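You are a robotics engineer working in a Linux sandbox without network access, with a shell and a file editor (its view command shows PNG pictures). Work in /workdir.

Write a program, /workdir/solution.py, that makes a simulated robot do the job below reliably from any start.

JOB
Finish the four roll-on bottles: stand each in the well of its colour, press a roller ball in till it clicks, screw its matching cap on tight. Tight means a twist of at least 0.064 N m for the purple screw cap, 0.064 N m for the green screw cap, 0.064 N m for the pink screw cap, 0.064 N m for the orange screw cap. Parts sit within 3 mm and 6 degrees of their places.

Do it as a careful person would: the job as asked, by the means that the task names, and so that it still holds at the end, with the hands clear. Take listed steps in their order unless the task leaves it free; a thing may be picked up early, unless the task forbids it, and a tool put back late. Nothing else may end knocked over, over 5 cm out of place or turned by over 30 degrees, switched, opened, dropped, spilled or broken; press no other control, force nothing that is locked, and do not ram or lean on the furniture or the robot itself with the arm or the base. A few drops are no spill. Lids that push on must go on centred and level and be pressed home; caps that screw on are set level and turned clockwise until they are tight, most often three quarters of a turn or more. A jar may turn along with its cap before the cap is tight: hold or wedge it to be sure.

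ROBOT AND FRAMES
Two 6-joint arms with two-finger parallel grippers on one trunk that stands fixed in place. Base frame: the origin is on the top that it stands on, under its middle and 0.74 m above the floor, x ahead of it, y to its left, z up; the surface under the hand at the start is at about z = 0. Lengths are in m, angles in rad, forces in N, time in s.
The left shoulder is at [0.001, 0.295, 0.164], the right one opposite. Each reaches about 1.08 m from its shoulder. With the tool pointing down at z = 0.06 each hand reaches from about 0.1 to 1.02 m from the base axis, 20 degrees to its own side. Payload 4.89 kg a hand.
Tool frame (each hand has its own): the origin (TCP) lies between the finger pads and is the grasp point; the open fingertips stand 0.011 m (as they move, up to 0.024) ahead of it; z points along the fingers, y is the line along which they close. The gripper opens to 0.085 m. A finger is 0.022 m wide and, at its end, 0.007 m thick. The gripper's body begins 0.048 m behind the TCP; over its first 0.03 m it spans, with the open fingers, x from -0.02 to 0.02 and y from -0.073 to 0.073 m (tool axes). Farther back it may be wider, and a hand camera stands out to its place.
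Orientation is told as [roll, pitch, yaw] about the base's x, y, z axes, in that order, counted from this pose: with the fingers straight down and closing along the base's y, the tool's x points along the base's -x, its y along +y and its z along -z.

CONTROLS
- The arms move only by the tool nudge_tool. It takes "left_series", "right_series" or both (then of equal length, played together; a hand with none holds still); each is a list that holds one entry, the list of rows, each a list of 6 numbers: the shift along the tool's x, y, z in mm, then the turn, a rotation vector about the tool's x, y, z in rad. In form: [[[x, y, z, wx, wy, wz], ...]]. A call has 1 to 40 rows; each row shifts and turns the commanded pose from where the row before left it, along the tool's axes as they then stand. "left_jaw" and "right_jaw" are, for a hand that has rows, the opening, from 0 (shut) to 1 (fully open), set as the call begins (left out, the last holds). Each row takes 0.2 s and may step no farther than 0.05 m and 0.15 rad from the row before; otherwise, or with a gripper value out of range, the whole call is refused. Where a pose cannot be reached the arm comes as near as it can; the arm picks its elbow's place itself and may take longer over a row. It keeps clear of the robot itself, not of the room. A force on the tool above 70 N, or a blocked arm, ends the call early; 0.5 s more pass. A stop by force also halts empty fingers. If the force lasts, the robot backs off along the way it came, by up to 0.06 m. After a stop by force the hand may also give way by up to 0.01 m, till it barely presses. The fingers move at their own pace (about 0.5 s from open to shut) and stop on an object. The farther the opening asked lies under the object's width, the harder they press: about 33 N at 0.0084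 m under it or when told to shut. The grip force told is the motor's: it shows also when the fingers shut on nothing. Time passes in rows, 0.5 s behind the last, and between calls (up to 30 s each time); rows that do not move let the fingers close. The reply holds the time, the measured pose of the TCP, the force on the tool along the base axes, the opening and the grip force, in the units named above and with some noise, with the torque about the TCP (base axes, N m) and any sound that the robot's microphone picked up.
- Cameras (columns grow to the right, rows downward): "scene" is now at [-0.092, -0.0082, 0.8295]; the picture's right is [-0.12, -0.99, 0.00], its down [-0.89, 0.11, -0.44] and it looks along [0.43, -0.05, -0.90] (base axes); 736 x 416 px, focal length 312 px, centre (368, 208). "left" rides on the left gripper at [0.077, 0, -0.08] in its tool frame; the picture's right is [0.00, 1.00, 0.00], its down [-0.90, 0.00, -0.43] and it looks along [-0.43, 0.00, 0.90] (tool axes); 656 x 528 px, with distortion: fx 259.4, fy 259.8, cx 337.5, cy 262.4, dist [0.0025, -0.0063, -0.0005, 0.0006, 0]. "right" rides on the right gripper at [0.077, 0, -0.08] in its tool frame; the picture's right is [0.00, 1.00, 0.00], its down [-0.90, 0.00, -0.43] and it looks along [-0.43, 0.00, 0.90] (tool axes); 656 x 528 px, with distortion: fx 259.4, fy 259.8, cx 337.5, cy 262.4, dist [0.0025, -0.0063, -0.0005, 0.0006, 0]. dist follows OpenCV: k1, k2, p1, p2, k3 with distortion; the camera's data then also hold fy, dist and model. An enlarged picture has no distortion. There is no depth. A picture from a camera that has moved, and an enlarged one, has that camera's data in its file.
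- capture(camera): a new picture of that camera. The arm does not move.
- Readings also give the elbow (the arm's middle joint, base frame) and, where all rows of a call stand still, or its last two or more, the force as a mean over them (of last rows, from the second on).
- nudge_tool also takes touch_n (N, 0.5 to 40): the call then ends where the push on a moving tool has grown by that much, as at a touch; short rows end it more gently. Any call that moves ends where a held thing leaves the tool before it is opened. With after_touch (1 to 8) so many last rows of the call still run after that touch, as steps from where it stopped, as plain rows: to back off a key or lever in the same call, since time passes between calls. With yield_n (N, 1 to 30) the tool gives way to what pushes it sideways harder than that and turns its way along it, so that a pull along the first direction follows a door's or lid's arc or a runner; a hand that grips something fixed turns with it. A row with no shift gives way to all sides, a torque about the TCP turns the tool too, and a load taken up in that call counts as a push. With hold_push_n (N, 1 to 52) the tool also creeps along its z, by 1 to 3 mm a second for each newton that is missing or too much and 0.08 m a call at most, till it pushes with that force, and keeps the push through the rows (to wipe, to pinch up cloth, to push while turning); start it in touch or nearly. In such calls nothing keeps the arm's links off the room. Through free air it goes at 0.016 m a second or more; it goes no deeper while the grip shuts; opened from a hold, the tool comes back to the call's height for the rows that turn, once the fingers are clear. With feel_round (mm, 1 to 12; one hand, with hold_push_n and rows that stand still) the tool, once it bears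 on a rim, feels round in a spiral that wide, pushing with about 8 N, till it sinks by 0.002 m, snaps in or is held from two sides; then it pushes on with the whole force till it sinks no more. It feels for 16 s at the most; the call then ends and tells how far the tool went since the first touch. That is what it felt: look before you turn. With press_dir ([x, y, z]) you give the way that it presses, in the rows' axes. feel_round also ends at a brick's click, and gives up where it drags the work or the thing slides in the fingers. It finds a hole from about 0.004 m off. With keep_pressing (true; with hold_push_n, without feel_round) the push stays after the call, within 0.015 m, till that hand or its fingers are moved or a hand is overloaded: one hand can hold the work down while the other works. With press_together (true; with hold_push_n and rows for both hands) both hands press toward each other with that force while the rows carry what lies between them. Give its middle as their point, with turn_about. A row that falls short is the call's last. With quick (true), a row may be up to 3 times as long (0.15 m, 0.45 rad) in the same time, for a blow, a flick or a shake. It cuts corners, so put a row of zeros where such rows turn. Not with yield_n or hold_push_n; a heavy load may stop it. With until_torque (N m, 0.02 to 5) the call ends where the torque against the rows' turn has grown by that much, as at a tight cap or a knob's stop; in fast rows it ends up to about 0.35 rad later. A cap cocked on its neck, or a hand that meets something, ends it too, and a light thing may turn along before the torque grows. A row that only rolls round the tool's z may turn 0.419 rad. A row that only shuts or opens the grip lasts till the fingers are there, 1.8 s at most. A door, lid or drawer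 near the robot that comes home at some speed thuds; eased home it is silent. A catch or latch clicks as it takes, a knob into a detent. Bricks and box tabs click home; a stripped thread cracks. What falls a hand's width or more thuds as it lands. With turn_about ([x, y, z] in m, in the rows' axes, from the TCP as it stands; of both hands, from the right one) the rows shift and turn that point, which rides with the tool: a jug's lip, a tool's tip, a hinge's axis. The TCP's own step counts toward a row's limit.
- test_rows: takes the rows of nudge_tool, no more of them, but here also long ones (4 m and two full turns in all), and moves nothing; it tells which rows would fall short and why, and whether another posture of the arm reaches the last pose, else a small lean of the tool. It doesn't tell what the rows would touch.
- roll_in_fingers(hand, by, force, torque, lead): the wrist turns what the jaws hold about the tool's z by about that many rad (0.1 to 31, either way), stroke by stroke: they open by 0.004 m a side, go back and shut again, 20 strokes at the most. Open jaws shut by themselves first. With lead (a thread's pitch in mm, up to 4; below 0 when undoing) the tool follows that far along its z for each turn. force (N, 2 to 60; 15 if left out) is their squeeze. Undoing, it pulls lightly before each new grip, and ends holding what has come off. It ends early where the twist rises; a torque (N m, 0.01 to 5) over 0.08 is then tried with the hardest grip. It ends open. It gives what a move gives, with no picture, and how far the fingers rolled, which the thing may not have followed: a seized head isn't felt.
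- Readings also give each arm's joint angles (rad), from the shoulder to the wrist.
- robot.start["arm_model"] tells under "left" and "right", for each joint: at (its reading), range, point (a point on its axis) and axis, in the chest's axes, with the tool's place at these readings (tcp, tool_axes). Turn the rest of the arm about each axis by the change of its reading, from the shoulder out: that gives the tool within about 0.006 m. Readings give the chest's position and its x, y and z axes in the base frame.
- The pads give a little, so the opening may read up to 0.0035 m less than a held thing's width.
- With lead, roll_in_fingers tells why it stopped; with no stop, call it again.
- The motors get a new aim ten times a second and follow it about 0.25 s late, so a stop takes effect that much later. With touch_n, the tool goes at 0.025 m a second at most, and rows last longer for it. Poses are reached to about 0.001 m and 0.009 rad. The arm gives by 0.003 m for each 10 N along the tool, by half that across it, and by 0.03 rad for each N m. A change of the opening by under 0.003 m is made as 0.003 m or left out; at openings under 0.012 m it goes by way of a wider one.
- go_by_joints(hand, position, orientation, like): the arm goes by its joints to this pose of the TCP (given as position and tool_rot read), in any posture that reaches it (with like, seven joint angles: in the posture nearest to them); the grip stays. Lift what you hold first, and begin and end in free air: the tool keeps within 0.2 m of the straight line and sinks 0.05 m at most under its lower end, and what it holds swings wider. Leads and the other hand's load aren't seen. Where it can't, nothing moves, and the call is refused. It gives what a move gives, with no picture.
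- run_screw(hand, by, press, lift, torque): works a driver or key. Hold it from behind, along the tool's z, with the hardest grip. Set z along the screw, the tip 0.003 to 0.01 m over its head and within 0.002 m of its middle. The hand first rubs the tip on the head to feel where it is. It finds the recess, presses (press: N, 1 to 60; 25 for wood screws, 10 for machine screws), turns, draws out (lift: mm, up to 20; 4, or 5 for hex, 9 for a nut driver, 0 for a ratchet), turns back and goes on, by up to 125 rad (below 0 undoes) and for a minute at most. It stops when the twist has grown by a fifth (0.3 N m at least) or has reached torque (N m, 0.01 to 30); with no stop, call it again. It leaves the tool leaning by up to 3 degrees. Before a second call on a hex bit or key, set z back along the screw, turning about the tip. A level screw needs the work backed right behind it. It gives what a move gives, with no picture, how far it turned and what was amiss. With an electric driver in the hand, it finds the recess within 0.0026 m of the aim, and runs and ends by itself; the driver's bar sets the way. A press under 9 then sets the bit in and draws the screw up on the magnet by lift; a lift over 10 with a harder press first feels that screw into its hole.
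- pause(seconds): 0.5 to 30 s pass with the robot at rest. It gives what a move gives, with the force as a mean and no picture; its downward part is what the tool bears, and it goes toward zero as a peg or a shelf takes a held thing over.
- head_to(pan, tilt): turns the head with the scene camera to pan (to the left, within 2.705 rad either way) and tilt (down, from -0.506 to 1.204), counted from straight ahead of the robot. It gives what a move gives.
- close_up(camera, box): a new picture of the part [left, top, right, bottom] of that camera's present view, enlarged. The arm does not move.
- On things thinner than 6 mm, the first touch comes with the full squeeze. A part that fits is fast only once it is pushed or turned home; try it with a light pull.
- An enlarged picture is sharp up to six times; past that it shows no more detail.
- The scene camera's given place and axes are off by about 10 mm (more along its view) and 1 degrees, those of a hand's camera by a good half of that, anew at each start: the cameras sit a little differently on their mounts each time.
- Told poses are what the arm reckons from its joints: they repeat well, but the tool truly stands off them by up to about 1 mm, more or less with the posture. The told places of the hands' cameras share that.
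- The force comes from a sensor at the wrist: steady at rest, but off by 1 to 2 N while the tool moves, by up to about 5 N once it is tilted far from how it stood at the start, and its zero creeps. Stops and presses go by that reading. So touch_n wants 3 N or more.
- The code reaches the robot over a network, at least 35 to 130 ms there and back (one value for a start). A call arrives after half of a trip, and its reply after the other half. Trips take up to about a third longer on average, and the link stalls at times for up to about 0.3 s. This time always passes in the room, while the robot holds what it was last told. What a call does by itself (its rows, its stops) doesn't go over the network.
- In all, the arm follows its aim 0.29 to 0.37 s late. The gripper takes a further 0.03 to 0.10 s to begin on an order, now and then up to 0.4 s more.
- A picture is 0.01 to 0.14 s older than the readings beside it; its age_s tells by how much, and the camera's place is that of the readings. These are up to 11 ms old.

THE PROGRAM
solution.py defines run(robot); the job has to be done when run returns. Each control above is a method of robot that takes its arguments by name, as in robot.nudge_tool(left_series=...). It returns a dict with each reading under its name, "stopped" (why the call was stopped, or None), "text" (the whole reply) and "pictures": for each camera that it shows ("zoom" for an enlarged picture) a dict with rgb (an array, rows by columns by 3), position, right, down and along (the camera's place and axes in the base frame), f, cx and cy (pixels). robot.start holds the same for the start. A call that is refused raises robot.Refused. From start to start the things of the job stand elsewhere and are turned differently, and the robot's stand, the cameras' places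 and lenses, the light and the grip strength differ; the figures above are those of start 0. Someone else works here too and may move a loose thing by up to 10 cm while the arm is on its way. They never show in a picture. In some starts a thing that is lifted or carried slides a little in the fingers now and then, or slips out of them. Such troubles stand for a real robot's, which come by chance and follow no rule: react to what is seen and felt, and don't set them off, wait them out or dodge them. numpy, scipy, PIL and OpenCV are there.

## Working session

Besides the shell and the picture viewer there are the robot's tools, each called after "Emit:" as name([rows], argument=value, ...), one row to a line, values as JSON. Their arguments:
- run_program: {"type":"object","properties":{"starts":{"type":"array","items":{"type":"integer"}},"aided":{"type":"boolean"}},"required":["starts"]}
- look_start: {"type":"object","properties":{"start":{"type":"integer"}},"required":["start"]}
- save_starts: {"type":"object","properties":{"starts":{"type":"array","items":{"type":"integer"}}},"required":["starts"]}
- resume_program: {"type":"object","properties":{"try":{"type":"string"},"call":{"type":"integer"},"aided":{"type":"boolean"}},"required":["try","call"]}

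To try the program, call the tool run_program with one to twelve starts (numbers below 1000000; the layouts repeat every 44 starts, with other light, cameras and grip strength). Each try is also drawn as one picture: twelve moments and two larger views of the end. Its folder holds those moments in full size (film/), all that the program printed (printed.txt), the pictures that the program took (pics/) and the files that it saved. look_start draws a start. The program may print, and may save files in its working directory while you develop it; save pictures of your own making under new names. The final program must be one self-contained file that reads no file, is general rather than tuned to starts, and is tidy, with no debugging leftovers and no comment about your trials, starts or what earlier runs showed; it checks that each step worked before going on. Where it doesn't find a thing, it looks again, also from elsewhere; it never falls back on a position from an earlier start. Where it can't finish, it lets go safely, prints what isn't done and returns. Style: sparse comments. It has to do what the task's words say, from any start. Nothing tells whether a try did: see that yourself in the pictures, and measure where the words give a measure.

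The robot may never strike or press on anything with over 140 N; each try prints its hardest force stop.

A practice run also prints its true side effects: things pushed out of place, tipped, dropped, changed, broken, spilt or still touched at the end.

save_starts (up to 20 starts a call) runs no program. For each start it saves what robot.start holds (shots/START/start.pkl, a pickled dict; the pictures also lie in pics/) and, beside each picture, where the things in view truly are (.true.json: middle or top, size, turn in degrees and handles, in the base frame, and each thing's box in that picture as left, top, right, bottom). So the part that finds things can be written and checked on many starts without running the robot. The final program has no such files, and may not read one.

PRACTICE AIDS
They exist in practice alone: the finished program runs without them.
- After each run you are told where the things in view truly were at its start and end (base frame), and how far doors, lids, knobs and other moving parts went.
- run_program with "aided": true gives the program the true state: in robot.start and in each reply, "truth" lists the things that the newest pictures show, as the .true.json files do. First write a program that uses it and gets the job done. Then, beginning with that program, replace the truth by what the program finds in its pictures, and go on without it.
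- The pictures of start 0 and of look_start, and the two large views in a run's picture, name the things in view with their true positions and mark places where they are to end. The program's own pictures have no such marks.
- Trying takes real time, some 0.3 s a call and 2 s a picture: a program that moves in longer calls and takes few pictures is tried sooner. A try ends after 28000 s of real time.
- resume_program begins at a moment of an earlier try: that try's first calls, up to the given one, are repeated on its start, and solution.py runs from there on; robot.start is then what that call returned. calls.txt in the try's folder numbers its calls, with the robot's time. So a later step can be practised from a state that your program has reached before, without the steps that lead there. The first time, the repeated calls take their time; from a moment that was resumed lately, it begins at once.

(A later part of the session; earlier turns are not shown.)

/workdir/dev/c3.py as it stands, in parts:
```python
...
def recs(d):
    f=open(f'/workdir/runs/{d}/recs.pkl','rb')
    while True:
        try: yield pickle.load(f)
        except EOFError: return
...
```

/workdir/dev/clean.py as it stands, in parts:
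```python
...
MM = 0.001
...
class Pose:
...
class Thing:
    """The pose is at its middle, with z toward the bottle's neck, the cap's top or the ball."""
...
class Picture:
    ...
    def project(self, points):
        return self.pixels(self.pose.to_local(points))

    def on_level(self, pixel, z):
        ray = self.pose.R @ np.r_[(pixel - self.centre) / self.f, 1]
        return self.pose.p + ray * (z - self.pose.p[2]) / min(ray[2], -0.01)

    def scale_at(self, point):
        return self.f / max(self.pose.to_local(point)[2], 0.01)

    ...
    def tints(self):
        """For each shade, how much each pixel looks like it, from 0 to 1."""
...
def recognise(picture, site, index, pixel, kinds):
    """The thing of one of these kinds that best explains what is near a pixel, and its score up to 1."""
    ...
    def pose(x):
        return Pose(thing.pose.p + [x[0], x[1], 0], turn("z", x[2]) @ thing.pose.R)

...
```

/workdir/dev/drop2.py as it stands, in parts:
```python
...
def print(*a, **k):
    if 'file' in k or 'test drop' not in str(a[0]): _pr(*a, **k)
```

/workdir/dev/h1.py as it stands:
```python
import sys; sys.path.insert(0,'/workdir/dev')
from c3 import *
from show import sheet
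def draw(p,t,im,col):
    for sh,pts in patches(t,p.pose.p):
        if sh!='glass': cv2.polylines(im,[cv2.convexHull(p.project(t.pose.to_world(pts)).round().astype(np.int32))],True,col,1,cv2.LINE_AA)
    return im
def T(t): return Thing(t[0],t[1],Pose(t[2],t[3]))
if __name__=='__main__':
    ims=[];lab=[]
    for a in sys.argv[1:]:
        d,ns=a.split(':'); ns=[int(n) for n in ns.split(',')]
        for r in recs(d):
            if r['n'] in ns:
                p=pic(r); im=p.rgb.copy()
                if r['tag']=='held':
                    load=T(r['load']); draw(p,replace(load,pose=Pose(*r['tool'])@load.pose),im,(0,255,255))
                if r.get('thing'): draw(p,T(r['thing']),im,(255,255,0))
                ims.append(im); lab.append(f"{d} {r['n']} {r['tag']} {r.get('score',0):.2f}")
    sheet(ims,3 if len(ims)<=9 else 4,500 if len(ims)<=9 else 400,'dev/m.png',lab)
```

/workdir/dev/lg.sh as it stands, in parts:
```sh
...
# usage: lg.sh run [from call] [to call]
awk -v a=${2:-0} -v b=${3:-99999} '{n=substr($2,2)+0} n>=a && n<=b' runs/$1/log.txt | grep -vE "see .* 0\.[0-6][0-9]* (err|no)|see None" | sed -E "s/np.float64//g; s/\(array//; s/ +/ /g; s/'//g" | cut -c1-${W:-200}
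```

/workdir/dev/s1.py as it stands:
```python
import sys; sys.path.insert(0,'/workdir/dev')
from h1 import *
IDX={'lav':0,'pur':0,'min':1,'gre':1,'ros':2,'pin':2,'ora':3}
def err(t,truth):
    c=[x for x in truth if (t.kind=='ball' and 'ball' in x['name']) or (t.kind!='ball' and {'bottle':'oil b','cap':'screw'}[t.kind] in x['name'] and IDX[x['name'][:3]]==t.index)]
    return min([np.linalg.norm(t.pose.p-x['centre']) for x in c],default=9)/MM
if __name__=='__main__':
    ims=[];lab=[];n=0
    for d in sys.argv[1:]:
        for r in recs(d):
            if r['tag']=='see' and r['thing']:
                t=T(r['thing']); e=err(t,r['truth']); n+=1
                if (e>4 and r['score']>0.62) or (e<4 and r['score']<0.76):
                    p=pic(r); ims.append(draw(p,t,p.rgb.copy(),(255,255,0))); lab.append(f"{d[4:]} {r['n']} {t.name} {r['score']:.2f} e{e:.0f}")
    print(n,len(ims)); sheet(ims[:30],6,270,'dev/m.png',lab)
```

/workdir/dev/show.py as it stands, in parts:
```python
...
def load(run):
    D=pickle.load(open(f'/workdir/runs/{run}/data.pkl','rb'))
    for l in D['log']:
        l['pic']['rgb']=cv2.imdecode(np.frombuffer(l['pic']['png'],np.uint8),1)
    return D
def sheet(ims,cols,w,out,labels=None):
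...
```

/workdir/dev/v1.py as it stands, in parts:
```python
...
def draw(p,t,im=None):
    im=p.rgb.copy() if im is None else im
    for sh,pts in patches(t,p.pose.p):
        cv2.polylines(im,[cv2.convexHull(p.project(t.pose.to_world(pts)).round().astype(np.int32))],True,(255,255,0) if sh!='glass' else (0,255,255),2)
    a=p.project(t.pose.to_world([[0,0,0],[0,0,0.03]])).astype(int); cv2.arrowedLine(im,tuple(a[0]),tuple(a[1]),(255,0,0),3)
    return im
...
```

```bash
cd /workdir; for s in 4 22 34 25; do echo "== $s"; grep DROP runs/025_start$s/log.txt | sed -E 's/array//g; s/ +/ /g; s/[()]//g' | cut -d' ' -f3- | tr '\n' ';' | sed 's/DROP//g'; echo; done; cat /tmp/sim1.txt; ls -la runs/025*/recs.pkl
```

```text
== 4
#66  28 [[134.5, 40.7, 20. ], 95];#148  27 [[166.4, 93. , 35. ], 80];#200  66 [[167.9, 23.7, 24. ], 0];#226  37 [[159.4, 165.7, 8. ], 95];#255  38 [[181.9, 89.9, 36. ], 95];#310  64 [[232. , 92.1, 36. ], 95];#361  64 [[205.9, 50.6, 20. ], 95];#415  39 [[200. , 90.1, 36. ], 95];#487  63 [[ 64.5, 191.2, 8. ], 95];#710  56 [[ 64.5, 191.2, 8. ], 95, [264.3, 50.7, 20. ], 95];#835  20 [[ 64.5, 191.2, 8. ], 95, [257.4, 90.2, 31. ], 0];#859  61 [[ 64.5, 191.2, 8. ], 95, [163.9, -25.2, 20. ], 95];#893  28 [[ 64.5, 191.2, 8. ], 95, [209.1, 89.2, 35. ], 28]; 22 [[ 64.5, 191.2, 8. ], 95, [239.2, 123.2, 20. ], 95];
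== 22
#71  47 [[111.2, 63.6, 20. ], 95];#122  48 [[169.9, 89.9, 35. ], 20];#200  62 [[169.9, 89.9, 35. ], 19, [291.2, 134.9, 20. ], 95];#432  54 [[169.9, 89.9, 35. ], 18, [236.5, 88.7, 36. ], 95];#531  26 [[169.9, 89.9, 35. ], 18, [208.7, 92. , 35. ], 34];#690  36 [[169.9, 89.9, 35. ], 18, [213.1, 94.4, 35. ], 38];#740  28 [[169.9, 89.9, 34. ], 17, [273.1, 90.1, 36. ], 95];#793  26 [[168.9, 90.1, 34. ], 14, [252.9, 90.2, 35. ], 32]; 42 [[298.9, -11. , 20. ], 95, [-209.7, -15.1, 24. ], 0]; 56 [[195. , 23.3, 20. ], 95, [-209.7, -15.1, 24. ], 0]; 56 [[234.8, 97.1, 36. ], 95, [-209.7, -15.1, 24. ], 0, [256.9, 89.6, 31. ], 0]; 69 [[-209.7, -15.1, 24. ], 0, [256.9, 89.6, 31. ], 0, [421.7, 108.6, 8. ], 95]; 40 [[-209.7, -15.1, 24. ], 0, [256.9, 89.6, 31. ], 0, [216.3, 88.8, 35. ], 28]; 65 [[280.6, 216.5, 8. ], 95, [-210.5, -14. , 24. ], 0, [256.3, 92.7, 31. ], 0, [288.5, 84.7, 36. ], 95];
== 34
#62  46 [[119.6, 181.2, 10. ], 122];#109  36 [[145.4, -8.3, 20. ], 95];#157  53 [[201.9, 135.2, 20. ], 95];#197  44 [[211.9, 12.6, 20. ], 95];#252  36 [[167.7, 85.5, 35. ], 35];#290  22 [[167.7, 85.5, 35. ], 35, [258.2, 89.9, 31. ], 0];#314  48 [[167.7, 85.5, 35. ], 35, [253.7, 51.2, 20. ], 95];#364  64 [[167.7, 85.5, 35. ], 35, [215.2, 93. , 35. ], 29];#402  43 [[287.2, 138.4, 20. ], 95, [215.2, 93. , 35. ], 29];#426  64 [[287.2, 138.4, 20. ], 95, [148.4, 34.7, 20. ], 95];#477  44 [[287.2, 138.4, 20. ], 95, [167.2, 89.6, 31. ], 0];#494  56 [[287.2, 138.4, 20. ], 95, [167.4, 90.6, 31. ], 0, [189.6, 83.4, 36. ], 95];#534  26 [[287.2, 138.4, 20. ], 95, [167.4, 90.6, 31. ], 0, [265.4, -16.1, 20. ], 95];#561  38 [[287.2, 138.4, 20. ], 95, [221.2, 49.7, 20. ], 95, [265.4, -16.1, 20. ], 95];
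== 25
#64  34 [[166.5, 166.6, 12. ], 0];#142  60 [[193.9, 92.6, 36. ], 95];#312  60 [[193.8, 91.7, 36. ], 95, [255. , 218.9, 8. ], 95];#350  37 [[148.1, 34.8, 24. ], 0, [243.8, 253.4, 8. ], 95];#372  29 [[167.1, 90.3, 31. ], 0, [243.8, 253.4, 8. ], 95];#394  43 [[138.6, 38.5, 20. ], 95, [243.8, 253.4, 8. ], 95];#409  44 [[138.6, 38.5, 20. ], 95, [243.8, 253.4, 8. ], 95, [163.2, 91. , 35. ], 27];#770  61 [[138.6, 38.5, 20. ], 95, [243.8, 253.4, 8. ], 95, [303.5, 40.7, 20. ], 95]; 21 [[243.8, 253.4, 8. ], 95, [295. , 55.4, 20. ], 95]; 66 [[243.8, 253.4, 8. ], 95, [306.4, 90.9, 35. ], 39]; 51 [[189.5, 96.5, 36. ], 95, [304.7, 87.2, 35. ], 31]; 46 [[343.8, 181.8, 8. ], 95, [304.8, 93.3, 34. ], 23]; 47 [[157.1, 45.4, 20. ], 95, [304.6, 92.3, 34. ], 22];
45 FAIL [((ball, 3), lying, [0.302, 0.169, 0.008])] {put: 9, noway: 0, short: 0, rows: 1239} maxput 2 stroke 5.3 [roller ball: neither hand can get at it, roller ball: neither hand can get at it] 8s
46 FAIL [((cap, 3), lying, [0.343, -0.111, 0.024])] {put: 7, noway: 11, short: 3, rows: 1176} maxput 2 stroke 5.4 [roller ball: neither hand can get at it, orange cap: neither hand can get at it, orange cap: neither hand can get at it] 20s
49 FAIL [((cap, 2), lying, [-0.071, -0.121, 0.012])] {put: 8, noway: 0, short: 0, rows: 1093} maxput 2 stroke 5.3 [pink cap: neither hand can get at it, pink cap: neither hand can get at it] 7s
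57 FAIL [((cap, 1), lying, [-0.069, -0.059, 0.024])] {put: 7, noway: 0, short: 0, rows: 1032} maxput 2 stroke 5.3 [green cap: neither hand can get at it, green cap: neither hand can get at it] 6s
61 FAIL [((ball, 1), lying, [0.277, 0.156, 0.008]), ((bottle, 0), lying, [-0.049, -0.12, 0.012])] {put: 2, noway: 0, short: 0, rows: 541} maxput 1 stroke 5.3 [purple bottle: neither hand can get at it, roller ball: neither hand can get at it, purple bottle: ne
65 FAIL [((cap, 1), lying, [0.034, -0.121, 0.012])] {put: 2, noway: 0, short: 0, rows: 691} maxput 1 stroke 5.3 [green cap: neither hand can get at it, green cap: neither hand can get at it] 3s
81 ok  {put: 6, noway: 7, short: 0, rows: 1138} maxput 2 stroke 5.3  13s
83 FAIL [((ball, 2), upright, [0.245, 0.155, 0.012])] {put: 6, noway: 0, short: 0, rows: 875} maxput 2 stroke 5.4 [roller ball: neither hand can get at it, roller ball: neither hand can get at it] 5s
85 FAIL [((ball, 0), upright, [0.23, 0.158, 0.012])] {put: 4, noway: 0, short: 0, rows: 856} maxput 2 stroke 5.4 [roller ball: neither hand can get at it, roller ball: neither hand can get at it] 4s
96 FAIL [((ball, 2), lying, [0.304, 0.155, 0.008])] {put: 5, noway: 0, short: 0, rows: 883} maxput 2 stroke 5.3 [roller ball: neither hand can get at it, roller ball: neither hand can get at it] 5s
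103 FAIL [((ball, 3), lying, [0.294, 0.166, 0.008])] {put: 7, noway: 0, short: 0, rows: 1006} maxput 2 stroke 5.3 [roller ball: neither hand can get at it, roller ball: neither hand can get at it] 8s
106 FAIL [((cap, 2), lying, [0.368, -0.1, 0.012])] {put: 9, noway: 0, short: 0, rows: 1077} maxput 3 stroke 5.3 [pink cap: neither hand can get at it, pink cap: neither hand can get at it] 10s
121 FAIL [((cap, 1), lying, [0.367, -0.133, 0.012])] {put: 4, noway: 4, short: 12, rows: 962} maxput 2 stroke 5.3 [green cap: neither hand can get at it, green cap: neither hand can get at it] 8s
125 FAIL [((ball, 1), lying, [0.228, 0.158, 0.008])] {put: 7, noway: 0, short: 0, rows: 1095} maxput 2 stroke 5.4 [roller ball: neither hand can get at it, roller ball: neither hand can get at it] 6s
133 ok  {put: 9, noway: 2, short: 9, rows: 1217} maxput 2 stroke 5.3  11s
134 FAIL [((cap, 3), lying, [0.396, -0.178, 0.012])] {put: 7, noway: 5, short: 0, rows: 1104} maxput 2 stroke 5.4 [orange cap: neither hand can get at it, orange cap: neither hand can get at it] 15s
151 FAIL [((ball, 1), upright, [0.226, 0.158, 0.012])] {put: 2, noway: 0, short: 0, rows: 721} maxput 1 stroke 5.3 [roller ball: neither hand can get at it, roller ball: neither hand can get at it] 3s
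153 FAIL [((cap, 1), lying, [0.034, -0.121, 0.012])] {put: 5, noway: 0, short: 0, rows: 887} maxput 2 stroke 5.3 [green cap: neither hand can get at it, green cap: neither hand can get at it] 6s
159 FAIL [((ball, 1), lying, [0.225, 0.158, 0.008])] {put: 10, noway: 0, short: 0, rows: 1145} maxput 3 stroke 5.4 [roller ball: neither hand can get at it, roller ball: neither hand can get at it] 7s
165 FAIL [((cap, 1), lying, [0.346, -0.196, 0.012])] {put: 4, noway: 11, short: 24, rows: 1012} maxput 3 stroke 5.4 [green cap: no way to it was found, green cap: neither hand can get at it, green cap: neither hand can get at it] 14s
167 FAIL [((cap, 1), lying, [0.335, -0.117, 0.012])] {put: 8, noway: 0, short: 0, rows: 1130} maxput 2 stroke 5.3 [green cap: neither hand can get at it, green cap: neither hand can get at it] 7s
170 FAIL [((ball, 2), lying, [0.32, 0.165, 0.008])] {put: 4, noway: 0, short: 0, rows: 848} maxput 2 stroke 5.3 [roller ball: neither hand can get at it, roller ball: neither hand can get at it] 5s
171 FAIL [((ball, 2), upright, [0.236, 0.155, 0.012])] {put: 5, noway: 0, short: 0, rows: 884} maxput 1 stroke 5.4 [roller ball: neither hand can get at it, roller ball: neither hand can get at it] 5s
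177 ok  {put: 8, noway: 2, short: 12, rows: 1157} maxput 2 stroke 5.3  7s
181 FAIL [((cap, 2), lying, [-0.071, -0.121, 0.012])] {put: 6, noway: 0, short: 0, rows: 1050} maxput 2 stroke 5.4 [pink cap: neither hand can get at it, pink cap: neither hand can get at it] 9s
187 FAIL [((ball, 1), lying, [0.263, 0.157, 0.008])] {put: 4, noway: 0, short: 0, rows: 861} maxput 2 stroke 5.3 [roller ball: neither hand can get at it, roller ball: neither hand can get at it] 4s
190 FAIL [((ball, 1), upright, [0.189, 0.158, 0.012])] {put: 4, noway: 2, short: 9, rows: 803} maxput 1 stroke 5.4 [roller ball: neither hand can get at it, roller ball: neither hand can get at it] 5s
193 FAIL [((ball, 0), lying, [0.237, 0.157, 0.008])] {put: 6, noway: 0, short: 0, rows: 869} maxput 2 stroke 5.3 [roller ball: neither hand can get at it, roller ball: neither hand can get at it] 5s
194 FAIL [((ball, 3), lying, [0.261, 0.166, 0.008])] {put: 3, noway: 0, short: 0, rows: 747} maxput 1 stroke 5.4 [roller ball: neither hand can get at it, roller ball: neither hand can get at it] 4s
197 FAIL [((cap, 1), lying, [0.034, -0.121, 0.012])] {put: 7, noway: 0, short: 0, rows: 1081} maxput 2 stroke 5.3 [green cap: neither hand can get at it, green cap: neither hand can get at it] 6s
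133
-rw-r--r-- 1 agent agent 156930646 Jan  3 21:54 runs/025_start22/recs.pkl
-rw-r--r-- 1 agent agent 376569707 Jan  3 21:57 runs/025_start25/recs.pkl
-rw-r--r-- 1 agent agent  67632576 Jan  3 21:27 runs/025_start34/recs.pkl
-rw-r--r-- 1 agent agent 136132208 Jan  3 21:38 runs/025_start4/recs.pkl
```

```bash
cd /workdir; L() { awk -v a=$2 -v b=$3 '{n=substr($2,2)+0} n>=a && n<=b' runs/$1/log.txt | grep -vE "view |empty_hands|cap'|bottle'|see None|search" | sed -E "s/np.float64//g; s/ +/ /g; s/'//g; s/roller ball//; s/^ [0-9.]+ //; s/F \[.*w /w /" | cut -c1-${W:-100}; }; L 025_start25 64 100; echo ...;  L 025_start25 142 215 | awk '!/see/ || /tilt 95/' | head -32; echo ==; L 025_start4 66 146 | head -30
```

```text
#64 DROP 34 [(array([166.5, 166.6, 12. ]), 0)]
#69 see (, lying) 0.34 err [ 234.7 -140.4 -4. ] tilt 0
#70 see (, lying) 0.31 err [291.8 -99.2 -4. ] tilt 0
#71 see (, upright) 0.89 err [0.5 0.4 0. ] tilt 0
#71 plan  upright shift right cost 2.2 down -0.97 cpu 0.1
#75 see (, upright) 0.87 err [-0.9 -0.3 0. ] tilt 0
#75 plan  upright shift right cost 0.2 down -0.97 cpu 0.2
#78 r 12 {touch_n: 7} [ 480.8 -164.6 35.6] w 0.0304 []
#81 PRINT : the fingers did not close round it
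#81 plan  upright shift left cost 2.7 down -0.97 cpu 0.2
#87 see (, upright) 0.34 err [-14.7 43.3 4. ] tilt 95
#89 see (, lying) 0.75 err [-0.2 -0.4 0. ] tilt 95
#90 see (, lying) 0.71 err [-0.2 -0.4 0. ] tilt 95
#90 PRINT : it is no longer where it was
#90 plan  lying shift left cost 4.6 down -1.0 cpu 0.1
#94 see (, lying) 0.68 err [ 1.2 -2.1 0. ] tilt 95
#94 plan  lying tip right cost 2.3 down -0.59 cpu 0.0
#100 see (, lying) 0.66 err [ 1.5 -1.1 -0. ] tilt 95
#100 plan  lying tip right cost 0.0 down -0.59 cpu 0.0
...
#142 DROP 60 [(array([193.9, 92.6, 36. ]), 95)]
#148 see (, lying) 0.33 err [-237.4 218.8 -16. ] tilt 95
#154 see (, lying) 0.22 err [ 21.2 290.8 -28. ] tilt 95
#170 see (, lying) 0.47 err [-210.7 22.5 -16. ] tilt 95
#174 see (, lying) 0.26 err [-498.7 281. -28. ] tilt 95
#175 see (, lying) 0.15 err [-500.8 305.3 -28. ] tilt 95
#176 see (, lying) 0.25 err [-476.6 291.2 -28. ] tilt 95
#177 see (, upright) 0.19 err [ 54. 212.6 -24. ] tilt 95
#183 see (, lying) 0.38 err [ 26.9 113.8 -16. ] tilt 95
#184 see (, lying) 0.73 err [ 16.6 7.5 -16. ] tilt 95
#186 see (, lying) 0.34 err [-328.8 157.2 -28. ] tilt 95
#186 plan  upright seat right cost 1.7 down -1.0 cpu 0.1
#190 plan  upright seat right cost 0.3 down -1.0 cpu 0.1
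#193 r 12 {touch_n: 7} [ 409.7 -225.2 66.3] w 12 (right hand): the force on the tool changed by as m
#195 PRINT : the fingers did not close round it
#195 plan  upright seat right cost 1.8 down -1.0 cpu 0.1
#199 plan  upright seat right cost 0.3 down -1.0 cpu 0.1
#202 r 12 {touch_n: 7} [ 410.6 -224.8 66.4] w 12 (right hand): the force on the tool changed by as m
#204 PRINT : the fingers did not close round it
#204 plan  upright seat right cost 1.8 down -1.0 cpu 0.1
#208 plan  upright seat right cost 0.3 down -1.0 cpu 0.1
#211 r 11 {touch_n: 7} [ 409.3 -223.7 66.6] w 11 (right hand): the force on the tool changed by as m
#213 PRINT : the fingers did not close round it
#213 bring_home (ball, 1)
==
#66 DROP 28 [(array([134.5, 40.7, 20. ]), 95)]
#73 see (, lying) 0.9 err [ 0.9 -0.2 0. ] tilt 95
#73 plan  lying shift right cost 4.5 down -1.0 cpu 0.1
#77 see (, lying) 0.69 err [-1.3 -1.8 -0. ] tilt 95
#77 plan  lying shift right cost 4.2 down -1.0 cpu 0.1
#82 see (, lying) 0.64 err [ 0.2 -0.7 -0. ] tilt 95
#82 plan  lying shift right cost 4.1 down -1.0 cpu 0.1
#86 see (, lying) 0.71 err [-1.6 -1.8 -0. ] tilt 95
#86 plan  lying shift right cost 4.2 down -1.0 cpu 0.1
#91 see (, lying) 0.64 err [-0.1 -0.8 -0. ] tilt 95
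#91 plan  lying shift right cost 4.1 down -1.0 cpu 0.1
#95 see (, lying) 0.71 err [-1.7 -1.6 -0. ] tilt 95
#95 plan  lying shift right cost 4.2 down -1.0 cpu 0.1
#100 see (, lying) 0.65 err [-0.1 -0.7 -0. ] tilt 95
#100 plan  lying shift right cost 4.1 down -1.0 cpu 0.1
#104 see (, lying) 0.7 err [ 0.3 -0.7 -0. ] tilt 95
#104 plan  lying shift right cost 2.6 down -1.0 cpu 0.1
#107 r 11 {touch_n: 7} [ 284. -111.1 38.5] w 0.04 []
#109 put_down right shift
#112 r 19 {touch_n: 4} [ 219.3 -177.9 38.5] w 17 (right hand): the force on the tool changed by as m
#115 plan  lying tip right cost 1.9 down -0.59 cpu 0.1
#120 see (, lying) 0.88 err [ 0.6 -0.3 -0. ] tilt 95
#120 plan  lying tip right cost 0.0 down -0.59 cpu 0.1
#123 r 12 {touch_n: 7} [ 238.1 -171.6 36.6] w 0.0295 []
#125 put_down right tip
#130 r 19 {touch_n: 4} [316.6 222.7 43.4] w 17 (right hand): the force on the tool changed by as muc
#132 plan  upright seat right cost 0.6 down -1.0 cpu 0.0
#138 see (, upright) 0.91 err [ 0.4 -0.3 -0. ] tilt 0
#138 plan  upright seat right cost -1.1 down -1.0 cpu 0.0
#141 r 12 {touch_n: 7} [331. 230.9 48. ] w 0.0295 []
```

```bash
cd /workdir; export OMP_NUM_THREADS=1 OPENBLAS_NUM_THREADS=1; cat > dev/b5.py <<'EOF'
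# collects ball pictures of the drop runs into a compact set
import sys; sys.path.insert(0,'/workdir/dev')
from s1 import *
out=[]; seen={}
for d in sys.argv[1:]:
    for r in recs(d):
        if r['tag']=='see' and r['kinds']==['ball']:
            p=pic(r); site=Pose(*r['site']); B=[t for t in r['truth'] if 'ball' in t['name']]
            near=[t for t in B if np.linalg.norm(p.project(np.array(t['centre']))-r['pixel'])/p.scale_at(np.array(t['centre']))<0.015]
            cat='false'; t=None
            if near:
                t=near[0]; z=round(t['centre'][2]*1000)
                cat='socket' if z==31 else 'askew' if 8<t['tilt']<60 else 'rack' if z>33 else 'upright' if t['tilt']<8 else 'table' if z<15 else 'board'
            key=(d,cat,tuple((p.pose.p*40).round()),tuple((p.on_level(r['pixel'],0.03)*30).round()))
            seen[key]=seen.get(key,0)+1
            if seen[key]<2: out.append(dict(r,d=d,cat=cat,true=t,truth=B))
pickle.dump(out,open('dev/balls.pkl','wb'))
import collections; print(collections.Counter(r['cat'] for r in out))
EOF
python3 dev/b5.py 025_start4 025_start22 025_start34 025_start25 023_start0 023_start2 023_start3 023_start9
cat > dev/b6.py <<'EOF'
import sys; sys.path.insert(0,'/workdir/dev')
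from s1 import *
from multiprocessing import Pool
cv2.setNumThreads(1)
A=pickle.load(open('/workdir/dev/balls.pkl','rb'))
def job(i):
    r=A[i]; t,sc=recognise(pic(r),Pose(*r['site']),0,r['pixel'],['ball'])
    return t and (t.pose.p,t.pose.R),float(sc)
if __name__=='__main__':
    R=Pool(2).map(job,range(len(A)),4); pickle.dump(R,open('/tmp/b6.pkl','wb'))
    for cat in ('socket','upright','askew','rack','board','table','false'):
        L=[]
        for i,(r,(t,sc)) in enumerate(zip(A,R)):
            if r['cat']==cat and t:
                tilt=np.degrees(np.arccos(t[1][2,2])); e=np.linalg.norm(t[0]-r['true']['centre'])/MM if r['true'] else 0
                L.append((round(sc*100),i,r['true'] is None or (e<3.5 and abs(tilt-r['true']['tilt'])<25),round(e),round(tilt)))
        good=sorted(x[0] for x in L if x[2])
        print(cat,len(L),'good',len(good),np.percentile(good,[0,10,25,50,75,90,100]).round().astype(int), 'bad:',' '.join(f'{i}:{s}/e{e}/t{t}' for s,i,ok,e,t in sorted(L)[::-1][:99] if not ok)[:420] if cat!='false' else [(s,i) for s,i,*_ in sorted(L)[-8:]])
EOF
time python3 dev/b6.py
```

```text
Traceback (most recent call last):
  File "/workdir/dev/b5.py", line 6, in <module>
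    for r in recs(d):
             ~~~~^^^
  File "/workdir/dev/c3.py", line 5, in recs
    f=open(f'/workdir/runs/{d}/recs.pkl','rb')
FileNotFoundError: [Errno 2] No such file or directory: '/workdir/runs/023_start9/recs.pkl'
Traceback (most recent call last):
  File "/workdir/dev/b6.py", line 5, in <module>
    A=pickle.load(open('/workdir/dev/balls.pkl','rb'))
                  ~~~~^^^^^^^^^^^^^^^^^^^^^^^^^^^^^^^
FileNotFoundError: [Errno 2] No such file or directory: '/workdir/dev/balls.pkl'

real	0m0.302s
user	0m0.276s
sys	0m0.024s
```

```bash
cd /workdir; export OMP_NUM_THREADS=1 OPENBLAS_NUM_THREADS=1; python3 dev/b5.py 025_start4 025_start22 025_start34 025_start25 023_start0 023_start2 023_start3 024_start{7,8,13,14,15,16,17,18,19,20}; time python3 dev/b6.py
```

```text
Counter({'false': 226, 'socket': 89, 'board': 77, 'upright': 70, 'askew': 54, 'rack': 31, 'table': 17})/workdir/dev/b6.py:15: RuntimeWarning: invalid value encountered in arccos
  tilt=np.degrees(np.arccos(t[1][2,2])); e=np.linalg.norm(t[0]-r['true']['centre'])/MM if r['true'] else 0
Traceback (most recent call last):
  File "/workdir/dev/b6.py", line 16, in <module>
    L.append((round(sc*100),i,r['true'] is None or (e<3.5 and abs(tilt-r['true']['tilt'])<25),round(e),round(tilt)))
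                                                                                                       ~~~~~^^^^^^
ValueError: cannot convert float NaN to integer

real	1m27.102s
user	2m49.877s
sys	0m1.651s
```

```bash
cd /workdir; export OMP_NUM_THREADS=1 OPENBLAS_NUM_THREADS=1; sed -i 's/np.arccos(t\[1\]\[2,2\])/np.arccos(np.clip(t[1][2,2],-1,1))/; s/    R=Pool(2).map(job,range(len(A)),4); /    R=pickle.load(open("\/tmp\/b6.pkl","rb")) if sys.argv[1:] else Pool(2).map(job,range(len(A)),4); /' dev/b6.py; python3 dev/b6.py cached
cat > dev/b7.py <<'EOF'
import sys; sys.path.insert(0,'/workdir/dev')
from b6 import *
R=pickle.load(open('/tmp/b6.pkl','rb')); ims=[];lab=[]
for i in map(int,sys.argv[1:]):
    r=A[i]; p=pic(r); t=Thing('ball',0,Pose(*R[i][0])); at=np.array(r['true']['centre']) if r['true'] else t.pose.p
    c=p.project(at).astype(int); h=int(p.scale_at(at)*0.024); crop=lambda im: np.pad(im,((h,h),(h,h),(0,0)))[c[1]:c[1]+2*h,c[0]:c[0]+2*h]
    ims+=[crop(draw(p,t,p.rgb.copy(),(255,255,0))),crop(np.uint8(255*np.dstack([p.tints['dull white'],p.tints['white'],p.tints['glass']]).clip(0,1)))]
    lab+=[f"{i} {r['cat']} {R[i][1]:.2f}",f"tilt {r['true'] and r['true']['tilt']}"]
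sheet(ims,8,190,'dev/m.png',lab)
EOF
```

```text
socket 89 good 87 [82 85 87 89 90 91 92] bad: 292:92/e24/t90 328:83/e11/t0
upright 70 good 69 [75 89 90 91 91 92 93] bad: 379:61/e13/t90
askew 54 good 33 [56 71 75 80 85 88 90] bad: 489:88/e6/t0 367:87/e6/t0 110:87/e7/t0 178:80/e1/t90 131:79/e7/t0 154:77/e6/t0 122:77/e5/t0 412:74/e6/t0 188:73/e3/t90 180:72/e1/t90 260:71/e33/t90 400:70/e7/t0 118:70/e6/t0 136:66/e15/t0 175:64/e37/t90 163:63/e7/t0 257:62/e34/t90 274:60/e40/t90 164:58/e35/t90 134:50/e26/t0 165:45/e10/t90
rack 31 good 24 [63 70 83 86 90 90 92] bad: 343:91/e20/t0 327:88/e23/t0 350:76/e24/t90 28:59/e224/t0 401:56/e22/t90 347:53/e8/t90 402:42/e18/t90
board 77 good 72 [69 75 78 85 90 92 95] bad: 207:57/e52/t90 95:48/e5/t90 437:47/e6/t90 213:47/e60/t90 246:35/e207/t90
table 17 good 14 [66 66 67 76 80 88 90] bad: 231:90/e3/t90 39:60/e4/t90 230:49/e2/t90
false 226 good 226 [ 7 21 27 36 42 47 81] bad: [(56, 126), (58, 123), (58, 336), (59, 125), (62, 248), (65, 127), (73, 326), (81, 308)]
```

```bash
cd /workdir; python3 dev/b7.py 292 328 343 327 350 401 347 402 178 188 260 163 134 165 95 437 231 39 230 308 326 127 248 379
```

```text
(no output)
```

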